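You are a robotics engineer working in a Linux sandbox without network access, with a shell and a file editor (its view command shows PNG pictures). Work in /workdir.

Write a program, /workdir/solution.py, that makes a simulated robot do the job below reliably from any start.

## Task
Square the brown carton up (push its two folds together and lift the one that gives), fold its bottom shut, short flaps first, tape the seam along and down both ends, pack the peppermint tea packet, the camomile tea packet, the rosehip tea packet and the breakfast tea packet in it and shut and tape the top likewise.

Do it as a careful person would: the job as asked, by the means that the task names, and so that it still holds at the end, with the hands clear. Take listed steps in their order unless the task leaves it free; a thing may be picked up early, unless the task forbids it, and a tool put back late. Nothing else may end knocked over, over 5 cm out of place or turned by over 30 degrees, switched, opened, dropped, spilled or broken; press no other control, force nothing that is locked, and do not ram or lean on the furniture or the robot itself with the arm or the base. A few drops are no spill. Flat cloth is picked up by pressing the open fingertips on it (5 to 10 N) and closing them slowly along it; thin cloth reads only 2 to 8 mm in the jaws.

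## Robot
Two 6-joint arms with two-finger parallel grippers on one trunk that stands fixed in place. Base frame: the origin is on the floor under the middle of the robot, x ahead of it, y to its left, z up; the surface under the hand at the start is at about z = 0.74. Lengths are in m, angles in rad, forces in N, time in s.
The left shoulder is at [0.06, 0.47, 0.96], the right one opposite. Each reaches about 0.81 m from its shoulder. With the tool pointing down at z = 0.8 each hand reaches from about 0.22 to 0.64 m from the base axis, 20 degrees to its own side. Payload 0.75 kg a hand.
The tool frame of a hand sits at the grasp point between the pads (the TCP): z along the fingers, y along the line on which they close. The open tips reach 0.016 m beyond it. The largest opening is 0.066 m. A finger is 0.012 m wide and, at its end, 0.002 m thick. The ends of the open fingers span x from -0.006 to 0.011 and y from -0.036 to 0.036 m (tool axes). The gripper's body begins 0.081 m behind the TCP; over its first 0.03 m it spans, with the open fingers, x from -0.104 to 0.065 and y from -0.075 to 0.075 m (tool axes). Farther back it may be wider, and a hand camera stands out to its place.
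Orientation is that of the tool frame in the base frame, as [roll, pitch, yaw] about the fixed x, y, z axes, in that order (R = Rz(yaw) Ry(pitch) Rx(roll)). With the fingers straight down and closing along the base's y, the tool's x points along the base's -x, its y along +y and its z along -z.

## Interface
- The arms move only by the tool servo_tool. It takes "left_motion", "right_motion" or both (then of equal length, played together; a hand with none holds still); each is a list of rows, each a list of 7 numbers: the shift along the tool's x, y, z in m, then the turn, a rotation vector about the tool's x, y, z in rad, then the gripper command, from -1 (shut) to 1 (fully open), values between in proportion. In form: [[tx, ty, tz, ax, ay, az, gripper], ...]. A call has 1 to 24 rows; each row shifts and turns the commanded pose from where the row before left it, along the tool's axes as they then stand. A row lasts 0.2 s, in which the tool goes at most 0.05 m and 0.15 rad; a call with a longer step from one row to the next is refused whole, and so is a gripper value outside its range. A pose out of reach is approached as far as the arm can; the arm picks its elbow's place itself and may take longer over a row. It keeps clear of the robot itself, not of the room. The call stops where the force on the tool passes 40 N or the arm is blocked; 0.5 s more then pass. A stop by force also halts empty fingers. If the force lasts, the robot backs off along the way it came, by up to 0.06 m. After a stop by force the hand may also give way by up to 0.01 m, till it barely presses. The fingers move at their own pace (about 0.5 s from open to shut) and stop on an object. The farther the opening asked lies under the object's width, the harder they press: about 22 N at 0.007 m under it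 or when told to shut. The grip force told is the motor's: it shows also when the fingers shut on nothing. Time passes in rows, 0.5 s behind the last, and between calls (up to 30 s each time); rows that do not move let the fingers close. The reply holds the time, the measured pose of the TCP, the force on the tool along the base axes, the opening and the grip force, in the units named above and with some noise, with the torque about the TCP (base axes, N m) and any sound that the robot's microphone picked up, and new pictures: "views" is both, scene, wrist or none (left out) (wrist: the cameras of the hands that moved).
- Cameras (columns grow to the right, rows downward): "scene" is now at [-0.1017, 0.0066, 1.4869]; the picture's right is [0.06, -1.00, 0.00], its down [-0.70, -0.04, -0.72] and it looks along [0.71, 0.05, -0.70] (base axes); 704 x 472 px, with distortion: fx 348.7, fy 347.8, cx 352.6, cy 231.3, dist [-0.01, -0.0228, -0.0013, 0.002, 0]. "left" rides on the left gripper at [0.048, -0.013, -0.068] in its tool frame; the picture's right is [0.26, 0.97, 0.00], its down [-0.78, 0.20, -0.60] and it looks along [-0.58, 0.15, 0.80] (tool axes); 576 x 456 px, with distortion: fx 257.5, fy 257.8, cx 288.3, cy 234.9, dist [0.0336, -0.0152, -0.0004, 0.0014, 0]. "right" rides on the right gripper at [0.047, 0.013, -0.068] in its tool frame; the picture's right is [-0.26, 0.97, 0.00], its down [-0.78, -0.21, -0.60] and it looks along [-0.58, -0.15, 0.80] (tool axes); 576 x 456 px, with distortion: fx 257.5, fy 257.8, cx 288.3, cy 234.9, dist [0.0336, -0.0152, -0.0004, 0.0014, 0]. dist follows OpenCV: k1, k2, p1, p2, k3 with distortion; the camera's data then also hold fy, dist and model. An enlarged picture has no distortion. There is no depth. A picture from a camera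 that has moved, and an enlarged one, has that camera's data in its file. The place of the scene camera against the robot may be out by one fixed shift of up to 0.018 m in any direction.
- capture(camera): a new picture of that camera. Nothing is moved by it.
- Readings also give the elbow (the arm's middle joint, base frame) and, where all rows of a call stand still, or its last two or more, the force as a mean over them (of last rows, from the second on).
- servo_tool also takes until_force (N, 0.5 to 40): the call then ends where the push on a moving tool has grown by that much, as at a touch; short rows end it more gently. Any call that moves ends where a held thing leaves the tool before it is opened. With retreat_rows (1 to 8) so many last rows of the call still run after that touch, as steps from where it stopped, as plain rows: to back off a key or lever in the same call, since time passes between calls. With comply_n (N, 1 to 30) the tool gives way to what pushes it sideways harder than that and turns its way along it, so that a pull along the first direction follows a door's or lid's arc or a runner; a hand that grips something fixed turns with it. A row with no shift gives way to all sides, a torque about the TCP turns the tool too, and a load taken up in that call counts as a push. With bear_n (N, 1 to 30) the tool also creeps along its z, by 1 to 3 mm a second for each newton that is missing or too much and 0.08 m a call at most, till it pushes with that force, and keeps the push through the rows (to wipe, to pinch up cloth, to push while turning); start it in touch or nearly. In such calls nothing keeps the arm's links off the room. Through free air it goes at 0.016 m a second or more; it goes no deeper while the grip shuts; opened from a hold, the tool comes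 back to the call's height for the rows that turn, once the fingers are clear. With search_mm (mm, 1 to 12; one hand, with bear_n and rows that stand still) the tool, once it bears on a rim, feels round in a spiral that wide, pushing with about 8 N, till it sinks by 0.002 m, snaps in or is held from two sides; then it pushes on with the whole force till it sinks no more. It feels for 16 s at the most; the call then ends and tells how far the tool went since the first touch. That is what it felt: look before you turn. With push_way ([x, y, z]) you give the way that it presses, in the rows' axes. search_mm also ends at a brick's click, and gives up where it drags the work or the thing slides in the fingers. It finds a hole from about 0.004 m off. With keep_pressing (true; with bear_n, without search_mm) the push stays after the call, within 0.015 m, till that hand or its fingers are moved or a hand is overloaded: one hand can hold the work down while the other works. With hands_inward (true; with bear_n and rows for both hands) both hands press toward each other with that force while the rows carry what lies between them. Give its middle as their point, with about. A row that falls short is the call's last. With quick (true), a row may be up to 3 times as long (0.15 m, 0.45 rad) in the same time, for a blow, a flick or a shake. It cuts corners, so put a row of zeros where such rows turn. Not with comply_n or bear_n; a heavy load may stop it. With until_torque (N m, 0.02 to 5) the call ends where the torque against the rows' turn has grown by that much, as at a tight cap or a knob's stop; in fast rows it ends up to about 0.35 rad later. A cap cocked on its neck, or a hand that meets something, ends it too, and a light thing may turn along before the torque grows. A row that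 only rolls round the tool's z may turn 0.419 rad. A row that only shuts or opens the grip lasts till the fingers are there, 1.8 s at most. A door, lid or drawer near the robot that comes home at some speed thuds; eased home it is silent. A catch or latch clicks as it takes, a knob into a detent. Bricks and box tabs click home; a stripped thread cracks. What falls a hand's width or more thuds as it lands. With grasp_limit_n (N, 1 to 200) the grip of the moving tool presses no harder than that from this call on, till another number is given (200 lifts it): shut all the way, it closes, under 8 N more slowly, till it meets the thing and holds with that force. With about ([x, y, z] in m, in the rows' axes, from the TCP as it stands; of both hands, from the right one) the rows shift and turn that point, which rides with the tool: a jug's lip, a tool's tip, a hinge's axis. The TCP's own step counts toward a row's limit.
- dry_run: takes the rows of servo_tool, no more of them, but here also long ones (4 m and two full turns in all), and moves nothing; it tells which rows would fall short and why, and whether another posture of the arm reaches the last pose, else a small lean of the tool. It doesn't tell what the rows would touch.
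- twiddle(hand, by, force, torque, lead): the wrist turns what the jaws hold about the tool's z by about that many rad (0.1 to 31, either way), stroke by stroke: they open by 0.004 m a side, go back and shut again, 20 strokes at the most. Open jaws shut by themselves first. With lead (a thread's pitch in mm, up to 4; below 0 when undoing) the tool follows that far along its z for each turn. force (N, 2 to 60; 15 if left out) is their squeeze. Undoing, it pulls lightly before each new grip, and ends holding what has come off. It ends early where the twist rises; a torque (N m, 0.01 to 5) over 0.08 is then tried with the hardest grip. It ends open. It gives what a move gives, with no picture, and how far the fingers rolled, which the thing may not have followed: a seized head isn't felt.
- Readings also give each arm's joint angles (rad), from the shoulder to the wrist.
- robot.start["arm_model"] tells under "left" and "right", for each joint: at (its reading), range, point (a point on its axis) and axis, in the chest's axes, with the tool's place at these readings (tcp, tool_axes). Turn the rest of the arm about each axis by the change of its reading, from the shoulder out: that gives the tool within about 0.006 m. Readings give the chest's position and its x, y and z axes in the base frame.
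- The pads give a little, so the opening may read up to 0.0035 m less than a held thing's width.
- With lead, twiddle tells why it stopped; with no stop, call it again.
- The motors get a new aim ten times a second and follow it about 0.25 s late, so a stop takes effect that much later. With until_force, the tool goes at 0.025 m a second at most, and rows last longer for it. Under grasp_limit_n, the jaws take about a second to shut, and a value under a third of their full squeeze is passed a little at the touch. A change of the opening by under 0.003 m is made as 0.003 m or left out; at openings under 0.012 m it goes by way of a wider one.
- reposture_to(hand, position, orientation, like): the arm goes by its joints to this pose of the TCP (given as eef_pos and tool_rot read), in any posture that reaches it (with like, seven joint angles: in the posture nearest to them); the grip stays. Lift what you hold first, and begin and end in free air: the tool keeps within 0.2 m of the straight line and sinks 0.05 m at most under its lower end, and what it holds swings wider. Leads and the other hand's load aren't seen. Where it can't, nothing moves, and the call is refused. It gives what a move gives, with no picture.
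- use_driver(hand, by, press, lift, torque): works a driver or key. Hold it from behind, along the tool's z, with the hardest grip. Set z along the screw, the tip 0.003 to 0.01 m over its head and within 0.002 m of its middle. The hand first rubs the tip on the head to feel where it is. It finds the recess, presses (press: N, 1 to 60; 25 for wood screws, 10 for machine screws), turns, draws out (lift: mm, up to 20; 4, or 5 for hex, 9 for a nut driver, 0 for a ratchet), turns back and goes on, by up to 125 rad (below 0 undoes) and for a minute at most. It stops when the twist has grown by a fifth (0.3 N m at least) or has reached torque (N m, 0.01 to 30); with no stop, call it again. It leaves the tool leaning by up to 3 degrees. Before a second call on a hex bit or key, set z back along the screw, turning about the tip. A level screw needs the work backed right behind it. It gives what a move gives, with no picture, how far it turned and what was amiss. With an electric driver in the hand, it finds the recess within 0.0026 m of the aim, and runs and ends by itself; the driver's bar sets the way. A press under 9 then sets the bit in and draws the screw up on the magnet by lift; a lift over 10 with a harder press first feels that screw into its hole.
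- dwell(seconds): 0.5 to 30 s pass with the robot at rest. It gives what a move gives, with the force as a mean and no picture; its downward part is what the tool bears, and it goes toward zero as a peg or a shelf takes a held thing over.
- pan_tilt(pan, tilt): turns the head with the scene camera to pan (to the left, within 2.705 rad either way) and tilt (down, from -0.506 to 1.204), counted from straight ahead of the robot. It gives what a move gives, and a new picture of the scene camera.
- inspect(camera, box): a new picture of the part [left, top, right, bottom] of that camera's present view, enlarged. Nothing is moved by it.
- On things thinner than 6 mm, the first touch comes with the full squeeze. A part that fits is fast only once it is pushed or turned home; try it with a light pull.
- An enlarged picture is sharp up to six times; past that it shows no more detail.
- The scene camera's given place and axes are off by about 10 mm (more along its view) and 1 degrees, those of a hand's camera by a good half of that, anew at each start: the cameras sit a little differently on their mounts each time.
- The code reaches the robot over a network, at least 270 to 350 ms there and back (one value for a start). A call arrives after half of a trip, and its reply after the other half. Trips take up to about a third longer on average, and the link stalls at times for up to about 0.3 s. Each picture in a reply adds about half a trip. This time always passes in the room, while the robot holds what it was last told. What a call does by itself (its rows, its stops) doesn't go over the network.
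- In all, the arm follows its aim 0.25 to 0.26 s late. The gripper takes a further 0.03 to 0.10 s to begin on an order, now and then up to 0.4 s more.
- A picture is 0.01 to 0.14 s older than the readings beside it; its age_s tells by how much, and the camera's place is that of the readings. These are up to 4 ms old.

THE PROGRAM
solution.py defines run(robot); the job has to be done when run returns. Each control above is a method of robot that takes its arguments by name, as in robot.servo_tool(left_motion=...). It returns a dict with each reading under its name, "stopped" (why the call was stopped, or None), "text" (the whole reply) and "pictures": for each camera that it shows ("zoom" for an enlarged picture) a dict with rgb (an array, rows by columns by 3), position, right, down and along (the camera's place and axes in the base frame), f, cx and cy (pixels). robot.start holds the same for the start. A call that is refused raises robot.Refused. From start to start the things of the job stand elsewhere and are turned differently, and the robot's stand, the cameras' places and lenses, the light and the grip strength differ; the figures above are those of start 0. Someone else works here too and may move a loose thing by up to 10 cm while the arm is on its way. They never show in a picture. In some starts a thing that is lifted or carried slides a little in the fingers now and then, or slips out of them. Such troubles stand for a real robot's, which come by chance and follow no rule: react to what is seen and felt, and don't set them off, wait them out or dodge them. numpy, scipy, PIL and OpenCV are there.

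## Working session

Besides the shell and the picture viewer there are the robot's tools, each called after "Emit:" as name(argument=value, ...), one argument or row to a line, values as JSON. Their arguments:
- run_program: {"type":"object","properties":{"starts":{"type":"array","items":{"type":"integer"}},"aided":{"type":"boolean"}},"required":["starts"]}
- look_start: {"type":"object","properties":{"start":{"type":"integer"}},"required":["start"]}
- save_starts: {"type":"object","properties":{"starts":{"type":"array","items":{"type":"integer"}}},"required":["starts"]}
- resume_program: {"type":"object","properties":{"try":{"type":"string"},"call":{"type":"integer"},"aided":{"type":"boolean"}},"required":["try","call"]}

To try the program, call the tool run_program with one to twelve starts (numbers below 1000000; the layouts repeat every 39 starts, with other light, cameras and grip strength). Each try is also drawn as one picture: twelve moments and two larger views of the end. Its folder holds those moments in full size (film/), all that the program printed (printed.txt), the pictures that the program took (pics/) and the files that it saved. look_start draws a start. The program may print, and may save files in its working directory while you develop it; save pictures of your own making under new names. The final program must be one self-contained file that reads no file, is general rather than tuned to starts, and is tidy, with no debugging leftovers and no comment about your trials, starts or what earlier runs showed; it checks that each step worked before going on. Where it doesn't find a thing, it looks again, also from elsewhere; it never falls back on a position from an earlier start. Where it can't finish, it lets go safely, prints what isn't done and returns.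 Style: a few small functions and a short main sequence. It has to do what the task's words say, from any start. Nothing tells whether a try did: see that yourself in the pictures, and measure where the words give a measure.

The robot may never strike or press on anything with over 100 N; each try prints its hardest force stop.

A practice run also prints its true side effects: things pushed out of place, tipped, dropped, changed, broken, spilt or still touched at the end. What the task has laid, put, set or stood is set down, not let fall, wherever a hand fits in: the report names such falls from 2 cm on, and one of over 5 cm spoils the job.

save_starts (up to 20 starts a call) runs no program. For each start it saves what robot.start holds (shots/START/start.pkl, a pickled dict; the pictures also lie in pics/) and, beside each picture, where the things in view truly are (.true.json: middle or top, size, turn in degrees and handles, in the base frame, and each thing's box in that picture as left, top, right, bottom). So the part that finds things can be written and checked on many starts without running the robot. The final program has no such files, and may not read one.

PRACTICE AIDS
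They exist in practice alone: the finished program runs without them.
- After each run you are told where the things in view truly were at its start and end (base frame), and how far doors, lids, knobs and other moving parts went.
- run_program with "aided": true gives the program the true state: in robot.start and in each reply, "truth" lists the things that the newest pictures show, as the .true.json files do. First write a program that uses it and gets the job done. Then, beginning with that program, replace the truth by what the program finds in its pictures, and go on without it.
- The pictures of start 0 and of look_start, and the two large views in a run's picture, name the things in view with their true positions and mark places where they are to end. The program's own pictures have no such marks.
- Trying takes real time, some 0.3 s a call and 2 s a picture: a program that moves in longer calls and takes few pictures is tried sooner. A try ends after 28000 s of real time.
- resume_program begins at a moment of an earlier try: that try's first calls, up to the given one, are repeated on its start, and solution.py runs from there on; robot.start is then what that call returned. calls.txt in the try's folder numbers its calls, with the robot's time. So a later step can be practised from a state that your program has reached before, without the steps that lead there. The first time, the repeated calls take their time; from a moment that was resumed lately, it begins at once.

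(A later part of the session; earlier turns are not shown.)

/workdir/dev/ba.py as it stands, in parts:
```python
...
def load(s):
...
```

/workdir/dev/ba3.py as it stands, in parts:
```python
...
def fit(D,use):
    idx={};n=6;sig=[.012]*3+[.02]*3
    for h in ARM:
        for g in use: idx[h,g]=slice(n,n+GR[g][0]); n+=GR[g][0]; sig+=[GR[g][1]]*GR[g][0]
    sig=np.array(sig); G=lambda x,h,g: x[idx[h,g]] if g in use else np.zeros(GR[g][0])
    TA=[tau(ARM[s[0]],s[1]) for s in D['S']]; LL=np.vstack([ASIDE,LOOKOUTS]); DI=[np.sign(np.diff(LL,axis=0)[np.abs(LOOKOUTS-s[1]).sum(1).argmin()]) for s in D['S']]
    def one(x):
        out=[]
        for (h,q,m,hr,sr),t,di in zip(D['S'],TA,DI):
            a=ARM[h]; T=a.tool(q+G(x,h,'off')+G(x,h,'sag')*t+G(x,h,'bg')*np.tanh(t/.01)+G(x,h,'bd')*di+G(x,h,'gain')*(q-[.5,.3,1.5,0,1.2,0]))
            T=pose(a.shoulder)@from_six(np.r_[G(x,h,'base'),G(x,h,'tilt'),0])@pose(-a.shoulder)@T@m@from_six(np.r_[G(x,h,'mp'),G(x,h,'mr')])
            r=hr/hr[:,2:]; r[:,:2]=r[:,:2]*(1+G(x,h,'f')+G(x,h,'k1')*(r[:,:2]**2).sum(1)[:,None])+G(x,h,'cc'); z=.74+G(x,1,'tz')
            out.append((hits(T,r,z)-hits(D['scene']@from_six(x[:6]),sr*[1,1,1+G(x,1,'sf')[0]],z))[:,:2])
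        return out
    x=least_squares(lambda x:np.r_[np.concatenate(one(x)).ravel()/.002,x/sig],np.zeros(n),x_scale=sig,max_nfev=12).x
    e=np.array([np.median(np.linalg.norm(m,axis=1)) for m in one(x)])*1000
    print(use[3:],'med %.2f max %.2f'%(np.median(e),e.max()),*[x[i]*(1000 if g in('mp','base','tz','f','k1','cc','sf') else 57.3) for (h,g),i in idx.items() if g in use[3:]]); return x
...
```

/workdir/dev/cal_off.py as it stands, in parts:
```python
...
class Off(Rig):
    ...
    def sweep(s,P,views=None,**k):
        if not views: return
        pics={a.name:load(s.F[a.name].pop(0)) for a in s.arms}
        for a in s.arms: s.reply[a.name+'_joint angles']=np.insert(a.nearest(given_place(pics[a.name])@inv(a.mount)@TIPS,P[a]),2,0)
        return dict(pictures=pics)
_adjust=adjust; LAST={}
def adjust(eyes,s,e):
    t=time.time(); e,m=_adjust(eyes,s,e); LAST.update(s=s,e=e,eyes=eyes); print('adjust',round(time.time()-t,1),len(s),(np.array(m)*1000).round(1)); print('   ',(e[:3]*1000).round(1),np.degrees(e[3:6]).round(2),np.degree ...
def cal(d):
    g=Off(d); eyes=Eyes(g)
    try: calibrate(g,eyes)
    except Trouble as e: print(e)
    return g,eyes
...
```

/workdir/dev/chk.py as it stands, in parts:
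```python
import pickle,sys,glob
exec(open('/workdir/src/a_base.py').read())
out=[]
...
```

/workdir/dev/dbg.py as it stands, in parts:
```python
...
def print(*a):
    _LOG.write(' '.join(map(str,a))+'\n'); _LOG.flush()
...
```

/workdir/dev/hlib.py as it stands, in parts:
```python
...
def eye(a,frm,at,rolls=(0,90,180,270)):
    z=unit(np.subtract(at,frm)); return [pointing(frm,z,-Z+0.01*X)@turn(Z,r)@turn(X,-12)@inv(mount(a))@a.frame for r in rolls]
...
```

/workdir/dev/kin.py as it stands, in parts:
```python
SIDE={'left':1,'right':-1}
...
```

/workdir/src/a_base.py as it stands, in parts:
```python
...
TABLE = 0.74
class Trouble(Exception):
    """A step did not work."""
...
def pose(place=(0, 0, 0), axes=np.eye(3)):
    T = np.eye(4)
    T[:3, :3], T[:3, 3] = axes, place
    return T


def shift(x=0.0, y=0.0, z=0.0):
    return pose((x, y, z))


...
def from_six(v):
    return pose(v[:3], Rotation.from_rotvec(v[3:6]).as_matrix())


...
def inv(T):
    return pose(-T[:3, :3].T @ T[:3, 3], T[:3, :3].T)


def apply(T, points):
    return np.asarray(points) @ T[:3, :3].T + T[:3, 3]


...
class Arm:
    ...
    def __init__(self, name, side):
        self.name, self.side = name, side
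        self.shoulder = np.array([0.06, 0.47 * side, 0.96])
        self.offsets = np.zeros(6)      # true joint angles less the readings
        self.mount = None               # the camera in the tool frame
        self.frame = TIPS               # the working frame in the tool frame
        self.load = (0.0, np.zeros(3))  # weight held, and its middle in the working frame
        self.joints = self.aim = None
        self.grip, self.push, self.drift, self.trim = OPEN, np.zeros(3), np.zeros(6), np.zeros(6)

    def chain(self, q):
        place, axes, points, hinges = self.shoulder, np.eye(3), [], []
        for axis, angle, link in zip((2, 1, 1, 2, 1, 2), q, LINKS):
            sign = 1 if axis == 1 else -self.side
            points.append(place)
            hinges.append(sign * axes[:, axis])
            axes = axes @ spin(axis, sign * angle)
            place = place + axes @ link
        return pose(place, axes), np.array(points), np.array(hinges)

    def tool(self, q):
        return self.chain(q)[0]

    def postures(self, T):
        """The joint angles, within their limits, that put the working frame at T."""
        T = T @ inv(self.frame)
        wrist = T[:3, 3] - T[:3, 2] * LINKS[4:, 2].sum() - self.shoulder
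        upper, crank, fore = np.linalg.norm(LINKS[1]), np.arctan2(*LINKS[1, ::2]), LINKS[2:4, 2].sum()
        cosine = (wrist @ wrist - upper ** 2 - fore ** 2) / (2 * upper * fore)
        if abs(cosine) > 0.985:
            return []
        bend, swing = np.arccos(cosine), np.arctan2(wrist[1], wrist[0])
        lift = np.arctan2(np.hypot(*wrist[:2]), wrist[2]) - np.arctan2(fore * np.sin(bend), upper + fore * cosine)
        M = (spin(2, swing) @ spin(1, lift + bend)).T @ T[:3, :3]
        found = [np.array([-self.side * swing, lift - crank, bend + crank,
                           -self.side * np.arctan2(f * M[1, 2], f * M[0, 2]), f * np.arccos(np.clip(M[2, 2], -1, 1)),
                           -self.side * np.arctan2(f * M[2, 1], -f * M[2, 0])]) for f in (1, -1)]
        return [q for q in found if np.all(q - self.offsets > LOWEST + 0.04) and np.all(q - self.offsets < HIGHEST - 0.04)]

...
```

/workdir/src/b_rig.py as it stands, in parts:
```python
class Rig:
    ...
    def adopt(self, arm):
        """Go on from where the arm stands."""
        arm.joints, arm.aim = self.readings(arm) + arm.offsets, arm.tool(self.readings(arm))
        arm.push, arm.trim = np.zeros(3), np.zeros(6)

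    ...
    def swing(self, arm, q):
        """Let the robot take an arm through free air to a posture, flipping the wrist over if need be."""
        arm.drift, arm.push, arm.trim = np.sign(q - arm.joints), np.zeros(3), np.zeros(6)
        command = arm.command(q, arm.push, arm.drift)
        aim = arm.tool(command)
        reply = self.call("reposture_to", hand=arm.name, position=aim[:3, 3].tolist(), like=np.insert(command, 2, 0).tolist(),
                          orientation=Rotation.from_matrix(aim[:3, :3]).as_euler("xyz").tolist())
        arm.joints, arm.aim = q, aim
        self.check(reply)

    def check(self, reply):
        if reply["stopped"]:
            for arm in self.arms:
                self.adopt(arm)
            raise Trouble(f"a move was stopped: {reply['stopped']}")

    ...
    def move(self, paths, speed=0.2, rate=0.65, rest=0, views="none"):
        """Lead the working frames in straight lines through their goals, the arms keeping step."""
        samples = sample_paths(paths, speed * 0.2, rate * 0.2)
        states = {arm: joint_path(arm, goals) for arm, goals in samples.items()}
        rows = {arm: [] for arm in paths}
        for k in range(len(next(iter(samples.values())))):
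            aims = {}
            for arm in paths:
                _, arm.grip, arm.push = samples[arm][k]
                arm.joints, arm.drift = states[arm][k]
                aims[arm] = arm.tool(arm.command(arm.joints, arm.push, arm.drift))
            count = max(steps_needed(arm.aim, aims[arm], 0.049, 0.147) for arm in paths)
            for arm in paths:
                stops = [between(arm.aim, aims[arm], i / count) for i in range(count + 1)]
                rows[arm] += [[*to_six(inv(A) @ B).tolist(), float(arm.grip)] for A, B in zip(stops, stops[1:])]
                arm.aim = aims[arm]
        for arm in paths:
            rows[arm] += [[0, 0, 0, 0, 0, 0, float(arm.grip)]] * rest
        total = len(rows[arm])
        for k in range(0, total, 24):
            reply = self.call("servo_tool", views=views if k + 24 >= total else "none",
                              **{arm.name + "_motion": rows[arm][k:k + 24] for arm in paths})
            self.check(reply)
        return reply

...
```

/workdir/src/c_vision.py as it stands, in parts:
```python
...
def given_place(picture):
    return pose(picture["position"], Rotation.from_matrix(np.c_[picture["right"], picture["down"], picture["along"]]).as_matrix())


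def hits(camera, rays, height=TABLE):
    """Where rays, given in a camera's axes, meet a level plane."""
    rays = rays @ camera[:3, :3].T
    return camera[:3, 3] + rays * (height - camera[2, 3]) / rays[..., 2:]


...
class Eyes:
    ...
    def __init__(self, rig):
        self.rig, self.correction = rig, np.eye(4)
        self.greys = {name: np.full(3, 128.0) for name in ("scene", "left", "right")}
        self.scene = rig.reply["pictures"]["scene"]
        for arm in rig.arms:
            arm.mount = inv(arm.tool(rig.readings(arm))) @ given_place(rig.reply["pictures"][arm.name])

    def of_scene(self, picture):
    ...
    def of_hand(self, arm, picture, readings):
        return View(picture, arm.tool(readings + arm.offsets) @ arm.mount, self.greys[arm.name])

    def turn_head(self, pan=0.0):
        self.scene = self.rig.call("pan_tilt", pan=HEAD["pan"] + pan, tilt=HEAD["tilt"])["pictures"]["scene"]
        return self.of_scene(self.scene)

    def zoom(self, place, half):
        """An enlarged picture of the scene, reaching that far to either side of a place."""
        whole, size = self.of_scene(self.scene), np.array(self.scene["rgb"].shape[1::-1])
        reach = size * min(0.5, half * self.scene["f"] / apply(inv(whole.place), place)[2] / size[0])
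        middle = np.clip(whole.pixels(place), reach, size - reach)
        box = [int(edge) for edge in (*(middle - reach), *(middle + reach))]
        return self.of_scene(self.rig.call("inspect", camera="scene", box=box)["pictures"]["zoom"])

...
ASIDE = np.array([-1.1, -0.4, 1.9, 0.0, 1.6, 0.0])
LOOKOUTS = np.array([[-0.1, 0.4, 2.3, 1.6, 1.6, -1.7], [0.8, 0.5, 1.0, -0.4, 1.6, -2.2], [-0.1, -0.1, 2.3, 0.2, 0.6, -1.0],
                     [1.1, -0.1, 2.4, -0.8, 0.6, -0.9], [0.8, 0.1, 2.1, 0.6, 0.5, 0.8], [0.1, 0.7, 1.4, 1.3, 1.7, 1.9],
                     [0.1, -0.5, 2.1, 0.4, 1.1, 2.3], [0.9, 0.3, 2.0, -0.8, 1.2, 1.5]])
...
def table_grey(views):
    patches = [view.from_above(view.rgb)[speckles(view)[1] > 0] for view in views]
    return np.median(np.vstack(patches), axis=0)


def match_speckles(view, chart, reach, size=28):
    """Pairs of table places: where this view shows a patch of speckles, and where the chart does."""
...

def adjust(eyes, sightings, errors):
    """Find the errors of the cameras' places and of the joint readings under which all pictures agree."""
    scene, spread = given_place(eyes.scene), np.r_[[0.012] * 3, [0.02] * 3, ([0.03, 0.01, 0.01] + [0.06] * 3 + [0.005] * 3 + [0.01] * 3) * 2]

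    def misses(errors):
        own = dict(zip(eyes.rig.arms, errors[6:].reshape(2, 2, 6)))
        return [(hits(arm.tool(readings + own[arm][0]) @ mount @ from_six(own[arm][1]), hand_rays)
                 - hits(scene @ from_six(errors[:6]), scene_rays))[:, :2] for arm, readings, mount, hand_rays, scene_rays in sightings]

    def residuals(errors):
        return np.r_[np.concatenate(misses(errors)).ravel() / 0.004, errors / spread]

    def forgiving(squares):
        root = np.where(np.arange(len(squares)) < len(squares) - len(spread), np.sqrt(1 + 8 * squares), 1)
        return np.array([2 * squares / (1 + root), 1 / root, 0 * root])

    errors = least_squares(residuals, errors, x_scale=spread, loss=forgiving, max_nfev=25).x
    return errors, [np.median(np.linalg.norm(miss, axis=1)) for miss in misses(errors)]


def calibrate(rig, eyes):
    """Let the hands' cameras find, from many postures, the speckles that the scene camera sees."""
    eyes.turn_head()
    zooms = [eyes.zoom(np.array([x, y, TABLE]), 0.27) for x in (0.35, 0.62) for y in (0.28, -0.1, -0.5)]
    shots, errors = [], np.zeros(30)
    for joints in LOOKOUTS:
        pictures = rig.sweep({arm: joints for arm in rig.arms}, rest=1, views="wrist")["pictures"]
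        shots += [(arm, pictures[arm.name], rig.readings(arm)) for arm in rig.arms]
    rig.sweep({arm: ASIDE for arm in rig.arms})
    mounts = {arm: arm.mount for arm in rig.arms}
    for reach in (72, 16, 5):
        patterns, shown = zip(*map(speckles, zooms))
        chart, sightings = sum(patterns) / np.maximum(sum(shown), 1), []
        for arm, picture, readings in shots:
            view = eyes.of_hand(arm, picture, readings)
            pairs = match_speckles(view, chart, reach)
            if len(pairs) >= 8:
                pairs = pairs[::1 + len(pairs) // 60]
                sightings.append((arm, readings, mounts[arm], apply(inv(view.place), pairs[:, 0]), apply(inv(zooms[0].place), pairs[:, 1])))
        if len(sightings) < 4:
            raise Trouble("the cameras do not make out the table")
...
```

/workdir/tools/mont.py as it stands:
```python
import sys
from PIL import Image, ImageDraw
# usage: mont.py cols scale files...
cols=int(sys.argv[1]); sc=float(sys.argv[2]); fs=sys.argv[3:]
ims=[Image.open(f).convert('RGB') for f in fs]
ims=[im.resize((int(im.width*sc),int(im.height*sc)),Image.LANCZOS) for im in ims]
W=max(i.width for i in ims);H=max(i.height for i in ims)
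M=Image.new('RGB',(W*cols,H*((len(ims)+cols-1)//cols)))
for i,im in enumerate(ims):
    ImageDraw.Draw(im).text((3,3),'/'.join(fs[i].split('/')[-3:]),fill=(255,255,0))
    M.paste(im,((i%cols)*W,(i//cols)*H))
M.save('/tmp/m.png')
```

```bash
cd /workdir && python3 dev/ba3.py tilt,base tilt,bd tilt,sag tilt,base,bd,sag tilt,base,bd,sag,sf,f,k1,cc,gain,bg | cut -c1-420; cat runs/048_start28/calls.txt | tail -16 | tr '\n' ';'; grep -ho '"age_s": [0-9.]*' runs/048_start28/pics/*right.json | tr '\n' ' '; python3 -c "
import pickle
for s in (28,12):
  m=pickle.load(open(f'shots/{s}/start.pkl','rb'))['arm_model']; print([ (m[h]['joints'][0] if 'joints' in m[h] else m[h]) for h in ('left','right')])" | cut -c1-500
```

```text
['tilt', 'base'] med 0.74 max 2.34 [0.34 0.07] [ 0.26 -4.38  0.96] [-0.63 -0.08] [-7.36 -1.63  3.53]
['tilt', 'bd'] med 0.77 max 1.34 [ 0.26 -0.18] [-0.   -0.05 -0.03  0.01 -0.   -0.1 ] [-0.44 -0.46] [ 0.   -0.01  0.09 -0.09  0.16  0.08]
['tilt', 'sag'] med 0.71 max 2.44 [ 0.31 -0.02] [-0.   -0.01 -0.07 -0.33 -0.04  0.18] [-0.56 -0.19] [ 0.   -0.07 -0.26 -0.36 -0.73 -3.54]
['tilt', 'base', 'bd', 'sag'] med 0.35 max 0.78 [0.33 0.1 ] [ 0.75 -3.74  1.01] [ 0.04  0.02 -0.03 -0.03  0.04 -0.08] [-0.   -0.01 -0.02 -0.27  0.33 -0.01] [-0.71 -0.28] [-7.86 -1.56  1.68] [-0.12 -0.12  0.12 -0.05 -0.12  0.16] [ 0.    0.06 -0.16 -0.03 -0.93  0.52]
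['tilt', 'base', 'bd', 'sag', 'sf', 'f', 'k1', 'cc', 'gain', 'bg'] med 0.24 max 0.38 [ 0.38 -0.01] [ 0.84 -4.28  0.67] [-0.   -0.06 -0.04 -0.01 -0.05 -0.04] [ 0.   -0.04 -0.06 -0.45  0.05  0.07] [2.21] [0.71] [-0.45] [1.03 2.36] [ 0.06  0.14 -0.13 -0.04  0.03 -0.01] [ 0.   -0.    0.04  0.06 -0.01  0.07] [-0.53 -0.02] [-7.06  0.35  0.65] [-0.02  0.05  0.14 -0.09  0.13  0.01] [-0.    0.02  0.    0.88 -0.29 -0.13] [0.] 
['tilt', 'base'] med 0.56 max 1.15 [ 0.16 -0.5 ] [ 0.41 -3.62  1.44] [-0.14 -0.02] [ 1.04 -0.4  -0.38]
['tilt', 'bd'] med 0.47 max 1.68 [ 0.11 -0.55] [ 0.   -0.08 -0.04 -0.01  0.07 -0.03] [-0.13 -0.01] [ 0.04  0.04  0.04 -0.01 -0.02 -0.01]
['tilt', 'sag'] med 0.53 max 1.48 [ 0.07 -0.51] [ 0.   -0.02 -0.1  -0.25 -0.26 -0.77] [-0.12 -0.05] [-0.   -0.02  0.01  0.03 -0.11  0.99]
['tilt', 'base', 'bd', 'sag'] med 0.43 max 1.19 [ 0.25 -0.4 ] [ 0.58 -4.71  0.12] [ 0.01 -0.08 -0.02  0.    0.12 -0.06] [-0.    0.05  0.12  0.11 -0.06  0.16] [-0.14  0.01] [ 0.91  0.51 -1.25] [ 0.01  0.01  0.03 -0.02 -0.   -0.02] [-0.    0.04  0.03  0.05 -0.02  0.63]
['tilt', 'base', 'bd', 'sag', 'sf', 'f', 'k1', 'cc', 'gain', 'bg'] med 0.38 max 1.30 [ 0.27 -0.27] [ 0.05 -4.25  1.2 ] [ 0.04 -0.04 -0.01 -0.01  0.18 -0.1 ] [-0.    0.08  0.14  0.06 -0.07 -0.1 ] [-4.16] [0.38] [1.82] [ 0.11 -0.89] [ 0.08 -0.08  0.08 -0.06 -0.01  0.04] [ 0.   -0.03  0.02 -0.02  0.06  0.05] [-0.13 -0.07] [ 0.07  0.77 -1.6 ] [ 0.01  0.01  0.05 -0.03 -0.06 -0.01] [ 0.   -0.02  0.07  0.35  0.41 -0.11] [-0
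8 9.2 s inspect;9 15.0 s servo_tool;10 16.2 s servo_tool;11 22.2 s servo_tool;12 25.1 s servo_tool;13 31.0 s servo_tool;14 32.6 s servo_tool;15 38.6 s servo_tool;16 39.6 s servo_tool;17 45.5 s servo_tool;18 48.9 s servo_tool;19 54.9 s servo_tool;20 58.6 s servo_tool;21 64.6 s servo_tool;22 66.0 s servo_tool;23 71.3 s servo_tool;"age_s": 0.029 "age_s": 0.022 "age_s": 0.039 "age_s": 0.041 "age_s": 0.042 "age_s": 0.028 "age_s": 0.034 "age_s": 0.035 "age_s": 0.043 [{'at': [0.53913, 0.00733, 0.0, 1.62734, 0.00052, 1.52646, 0.53651], 'range': [[-3.05433, 3.05433], [-1.81514, 1.22173], [0.0, 0.0], [0.03491, 3.10669], [-3.05433, 3.05433], [-1.8326, 2.19911], [-3.05433, 3.05433]], 'point': [[0.06, 0.47, -0.048], [0.06, 0.47, 0.0], [0.06, 0.47, 0.0], [0.113, 0.4383, 0.2996], [0.2843, 0.3358, 0.2868], [0.3699, 0.2846, 0.2804], [0.3681, 0.2856, 0.1757]], 'axis': [[0.0, 0.0, -1.0], [0.5134, 0.8581, 0.0], [0.0, 0.0, 0.0], [0.5134, 0.8581, 0.0], [-0.8564, 0.5124, 0.
[{'at': [0.38188, 0.07069, 0.0, 1.53903, -0.00017, 1.55247, 0.37943], 'range': [[-3.05433, 3.05433], [-1.81514, 1.22173], [0.0, 0.0], [0.03491, 3.10669], [-3.05433, 3.05433], [-1.8326, 2.19911], [-3.05433, 3.05433]], 'point': [[0.06, 0.47, -0.048], [0.06, 0.47, 0.0], [0.06, 0.47, 0.0], [0.1348, 0.44, 0.295], [0.3203, 0.3655, 0.2872], [0.413, 0.3282, 0.2834], [0.411, 0.3291, 0.1786]], 'axis': [[0.0, 0.0, -1.0], [0.3727, 0.928, 0.0], [0.0, 0.0, 0.0], [0.3727, 0.928, 0.0], [-0.9273, 0.3724, 0.039],
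```

```bash
cd /workdir && grep -n "def load" -A14 dev/ba.py; cat > /tmp/t.py <<'E'
import sys; sys.path.insert(0,'dev'); import ba
__name__='x'; src=open('dev/ba3.py').read().replace("DI=[np.sign","DI=D.get('DI') or [np.sign"); exec(src)
for s in (28,5,16):
    O=ba.load(s); sc=given_place(O['scene']); S=[];DI=[]
    for d in O['data']:
        if d['loc']['rms']>.6: continue
        k=np.linspace(0,len(d['loc']['W'])-1,25).astype(int)
        S.append((ba.SIDE[d['h']],d['q'],pose(d['mp'],d['mR']),np.c_[d['loc']['ray'][k],np.ones(25)],apply(inv(sc),d['loc']['W'][k]))); DI.append(d['dir'])
    D=dict(scene=sc,S=S,DI=DI); print(s,len(S))
    for ex in ('','tilt,base','tilt,base,sag','tilt,base,bd,bg'): fit(D,['off','mp','mr']+[k for k in ex.split(',') if k])
E
python3 /tmp/t.py | cut -c1-330
```

```text
8:def load(s):
9-    D=pickle.load(open(f'/workdir/dev/loc{s}.pkl','rb'))
10-    prev={}
11-    for d in D['data']:
12-        h=d['h']; d['q']=q6(d['r'],h); p=np.array(d['r'][h+'_eef_pos']); R=Rot.from_euler('xyz',d['r'][h+'_tool_rot']).as_matrix()
13-        d['p'],d['R']=p,R
14-        d['mp']=R.T@(d['pic']['position']-p); d['mR']=R.T@axes(d['pic'])
15-        d['dir']=np.sign(d['q']-prev.get(h,d['q'])); prev[h]=d['q']
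16-    return D
17-if __name__=='__main__':
18-  for s in (28,5,16):
19-    D=load(s)
20-    for h in SIDE:
21-        L=[d for d in D['data'] if d['h']==h]
22-        e=np.array([fk(h,d['q'])[0]-d['p'] for d in L])*1000
28 49
[] med 1.15 max 4.67
['tilt', 'base'] med 0.87 max 4.27 [0.48 0.02] [ 0.68 -2.7   2.5 ] [-0.33 -0.18] [-8.47 -0.32  4.03]
['tilt', 'base', 'sag'] med 0.81 max 3.53 [0.5 0.1] [ 0.32 -4.68  0.06] [ 0.    0.03  0.05 -0.24 -0.45  0.02] [-0.45  0.03] [-7.96  1.83  0.18] [-0.    0.09 -0.07 -0.13 -0.46  3.41]
['tilt', 'base', 'bd', 'bg'] med 0.76 max 3.09 [ 0.42 -0.02] [ 0.5  -3.29  2.62] [-0.01  0.    0.02 -0.02 -0.03 -0.02] [ 0.    0.    0.01  0.01 -0.04  0.01] [-0.33 -0.25] [-8.47  0.78  3.45] [ 0.02 -0.06 -0.07  0.02 -0.01 -0.03] [ 0.    0.02  0.    0.05 -0.02  0.1 ]
5 30
[] med 0.96 max 2.00
['tilt', 'base'] med 0.68 max 1.05 [-0.2  -0.66] [ 0.01 -1.06  2.92] [-0.14 -0.47] [-5.77 -3.25  1.79]
['tilt', 'base', 'sag'] med 0.55 max 0.93 [-0.13 -0.45] [ 0.2  -4.49 -1.76] [-0.    0.09  0.08 -0.18 -0.1   0.21] [-0.13 -0.45] [-6.14 -0.68 -0.57] [-0.    0.05  0.03 -0.09 -0.26  0.32]
['tilt', 'base', 'bd', 'bg'] med 0.44 max 0.74 [-0.17 -0.62] [-0.04 -1.84  2.18] [-0.02  0.04 -0.02 -0.02 -0.08  0.01] [-0.    0.03  0.01  0.04  0.01 -0.01] [-0.18 -0.43] [-6.   -2.85  0.79] [-0.02 -0.    0.03  0.04  0.   -0.03] [-0.    0.03 -0.01 -0.    0.01 -0.02]
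16 28
[] med 0.88 max 1.95
['tilt', 'base'] med 0.66 max 1.26 [0.37 0.01] [-2.79 -5.12 -1.41] [ 0.19 -0.27] [4.8  0.96 0.38]
['tilt', 'base', 'sag'] med 0.58 max 1.22 [0.38 0.03] [-2.77 -5.11 -1.85] [ 0.    0.03  0.01 -0.02  0.3   0.22] [ 0.32 -0.34] [ 4.67  0.73 -1.45] [ 0.   -0.01  0.05 -0.28 -0.77  0.54]
['tilt', 'base', 'bd', 'bg'] med 0.55 max 0.93 [0.43 0.01] [-2.64 -4.25 -0.7 ] [ 0.01 -0.08 -0.08 -0.02 -0.08  0.02] [-0.   -0.    0.   -0.03  0.   -0.04] [ 0.31 -0.33] [4.47 0.95 0.09] [-0.   -0.01 -0.01 -0.03  0.    0.03] [ 0.    0.03 -0.01 -0.   -0.08  0.08]
```

```bash
cd /workdir
python3 - <<'E'
import re
p='/workdir/src/a_base.py'; s=open(p).read()
s=s.replace('''        self.shoulder = np.array([0.06, 0.47 * side, 0.96])
''','''        self.shoulder = shift(0.06, 0.47 * side, 0.96)
        self.base = self.shoulder       # where the shoulder truly is
''').replace("place, axes, points, hinges = self.shoulder, np.eye(3), [], []","place, axes, points, hinges = self.base[:3, 3], self.base[:3, :3], [], []")
s=s.replace('''    def postures(self, T):''','''    def nominal(self, q):
        """The tool's pose as the robot reckons it."""
        return self.shoulder @ inv(self.base) @ self.tool(q)

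    def postures(self, T):''').replace("T = T @ inv(self.frame)\n","T = inv(self.base) @ T @ inv(self.frame)\n").replace(".sum() - self.shoulder",".sum()")
open(p,'w').write(s)
p='/workdir/src/b_rig.py'; s=open(p).read()
s=s.replace("arm.offsets, arm.tool(self.readings(arm))","arm.offsets, arm.nominal(self.readings(arm))").replace("aim = arm.tool(command)","aim = arm.nominal(command)").replace("aims[arm] = arm.tool(","aims[arm] = arm.nominal(")
s=s.replace('''        if reply["stopped"]:
''','''        if reply["stopped"] or "out of reach" in reply["text"]:
''').replace('''{reply['stopped']}")''','''{reply['stopped'] or 'out of reach'}")''')
open(p,'w').write(s)
p='/workdir/src/c_vision.py'; s=open(p).read()
s=s.replace("arm.mount = inv(arm.tool(","arm.mount = inv(arm.nominal(")
a=s.index("def adjust"); 
s=s[:a]+'''def adjust(eyes, sightings, errors):
    """Find the errors of the cameras' and shoulders' places and of the joint readings under which all pictures agree."""
    spread = np.r_[np.repeat([0.012, 0.02], 3), np.tile(np.r_[0.03, 0.01, 0.01, np.repeat([0.06, 0.005, 0.01, 0.005, 0.008], 3)], 2)]

    def misses(errors):
        eyes.assume(errors)
        scene = given_place(eyes.scene) @ eyes.correction
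        return [(hits(arm.tool(readings + arm.offsets) @ arm.mount, hand_rays) - hits(scene, scene_rays))[:, :2]
                for arm, readings, hand_rays, scene_rays in sightings]

    def residuals(errors):
        return np.r_[np.arcsinh(np.concatenate(misses(errors)).ravel() / 0.002) * 0.6, errors / spread]

    errors = least_squares(residuals, errors, x_scale=spread, max_nfev=25).x
    return errors, [np.median(np.linalg.norm(miss, axis=1)) for miss in misses(errors)]


def calibrate(rig, eyes):
    """Let the hands' cameras find, from many postures, the speckles that the scene camera sees."""
    eyes.turn_head()
    zooms = [eyes.zoom(np.array([x, y, TABLE]), 0.27) for x in (0.35, 0.62) for y in (0.28, -0.1, -0.5)]
    shots, errors = [], np.zeros(42)
    for joints in LOOKOUTS:
        pictures = rig.sweep({arm: joints for arm in rig.arms}, rest=1, views="wrist")["pictures"]
        shots += [(arm, pictures[arm.name], rig.readings(arm)) for arm in rig.arms]
    rig.sweep({arm: ASIDE for arm in rig.arms})
    for reach in (72, 16, 5):
        patterns, shown = zip(*map(speckles, zooms))
        chart, sightings = sum(patterns) / np.maximum(sum(shown), 1), []
        for arm, picture, readings in shots:
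            view = eyes.of_hand(arm, picture, readings)
            pairs = match_speckles(view, chart, reach)
            if len(pairs) >= 8:
                pairs = pairs[::1 + len(pairs) // 60]
                sightings.append((arm, readings, apply(inv(view.place), pairs[:, 0]), apply(inv(zooms[0].place), pairs[:, 1])))
        if len(sightings) < 4:
            raise Trouble("the cameras do not make out the table")
        errors, misses = adjust(eyes, sightings, errors)
        for view in zooms:
            view.place = given_place(eyes.scene) @ eyes.correction
    if np.sum(np.less(misses, 0.002)) < 10:
        raise Trouble("the cameras and the arms do not agree")
    eyes.greys["scene"] *= table_grey(zooms)
    for arm in rig.arms:
        eyes.greys[arm.name] *= table_grey([eyes.of_hand(*shot) for shot in shots if shot[0] is arm])


'''
s=s.replace('''        for arm in rig.arms:
            arm.mount = inv(arm.nominal(rig.readings(arm))) @ given_place(rig.reply["pictures"][arm.name])
''','''        self.mounts = [inv(arm.nominal(rig.readings(arm))) @ given_place(rig.reply["pictures"][arm.name]) for arm in rig.arms]
        self.assume(np.zeros(42))

    def assume(self, errors):
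        """Take on errors: of the scene camera's place and, for each arm, of its joints, camera and shoulder."""
        self.correction = from_six(errors[:6])
        for arm, mount, (offsets, camera, shoulder) in zip(self.rig.arms, self.mounts, errors[6:].reshape(2, 3, 6)):
            arm.joints, arm.offsets = arm.joints - arm.offsets + offsets, offsets.copy()
            arm.mount, arm.base = mount @ from_six(camera), arm.shoulder @ from_six(shoulder)
''').replace('''        self.rig, self.correction = rig, np.eye(4)
''','''        self.rig, self.scene = rig, rig.reply["pictures"]["scene"]
''').replace('''        self.scene = rig.reply["pictures"]["scene"]
''','')
open(p,'w').write(s)
p='/workdir/dev/cal_off.py'; s=open(p).read()
s=s.replace("np.degrees(e[18:24]).round(2),e[30:]*1000","np.degrees(e[24:30]).round(2)")
open(p,'w').write(s)
E
cat > /tmp/t.py <<'E'
__name__='x'; exec(open('dev/cal_off.py').read())
for s in (28,12):
    g,eyes=cal(f'runs/048_start{s}'); print(eyes.greys); pickle.dump(dict(e=LAST['e'],greys=eyes.greys),open(f'dev/cal{s}.pkl','wb'))
E
python3 /tmp/t.py; python3 tools/mont.py 2 0.9 $(ls runs/048_start12/pics/*zoom.png | head -2) $(ls runs/048_start12/pics/*left.png | sed -n '6p;9p')
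```

```text
adjust 0.5 14 [0.5 0.8 0.5 0.4 0.5 0.5 1.2 0.5 1.1 0.8 0.3 0.7 0.9 0.5]
    [-6.5  1.5 20.2] [-0.34 -0.96 -0.47] [ 0.25  0.15  0.17 -3.98  0.83  0.78] [ 1.62  0.18  0.13 -2.67 -4.96  1.97]
adjust 0.8 16 [0.3 0.6 0.6 1.4 0.3 1.4 0.3 1.1 0.3 2.5 0.6 2.6 0.4 2.2 0.3 1.5]
    [-10.7   1.3  17.8] [-0.29 -0.79 -0.59] [ 0.16 -0.14  0.24 -3.99  0.86  0.8 ] [ 1.9   0.29 -0.03 -2.81 -4.99  2.31]
adjust 0.6 16 [0.3 0.6 0.7 1.3 0.3 1.3 0.2 1.2 0.4 2.4 0.8 2.4 0.4 2.6 0.2 1.3]
    [-10.4   1.1  18. ] [-0.32 -0.81 -0.59] [ 0.19 -0.12  0.25 -3.99  0.86  0.81] [ 1.9   0.22 -0.04 -2.83 -4.96  2.31]
{'scene': array([131.19, 129.46, 122.87]), 'left': array([137.09, 132.67, 128.03]), 'right': array([141.56, 143.28, 139.04])}
adjust 0.5 14 [0.6 0.4 0.3 0.7 0.3 0.6 0.5 0.6 0.4 0.3 0.5 0.4 0.9 0.7]
    [-5.  13.4  7.6] [-0.53  0.77 -1.06] [ 0.98  0.13  0.54 -2.79  0.8  -3.04] [ 0.43 -0.21  0.07 -1.39  1.3  -1.33]
adjust 0.3 16 [0.7 0.3 0.7 0.2 0.5 0.4 0.5 0.6 0.5 0.4 1.2 0.4 0.5 0.5 0.4 0.4]
    [-6.2 12.4  8.6] [-0.58  0.82 -1.02] [ 0.97  0.34  0.49 -2.83  0.8  -3.19] [ 0.41 -0.07  0.04 -1.38  1.29 -1.31]
adjust 0.2 15 [0.8 0.3 0.7 0.3 0.6 0.4 0.5 0.6 0.6 0.3 0.4 0.5 0.6 0.5 0.3]
    [-6.6 12.4  8.4] [-0.57  0.84 -1.02] [ 0.95  0.24  0.52 -2.83  0.8  -3.2 ] [ 0.41 -0.07  0.05 -1.38  1.28 -1.31]
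{'scene': array([236.5 , 239.5 , 224.91]), 'left': array([175.16, 163.6 , 147.75]), 'right': array([182.57, 165.82, 145.8 ])}
```

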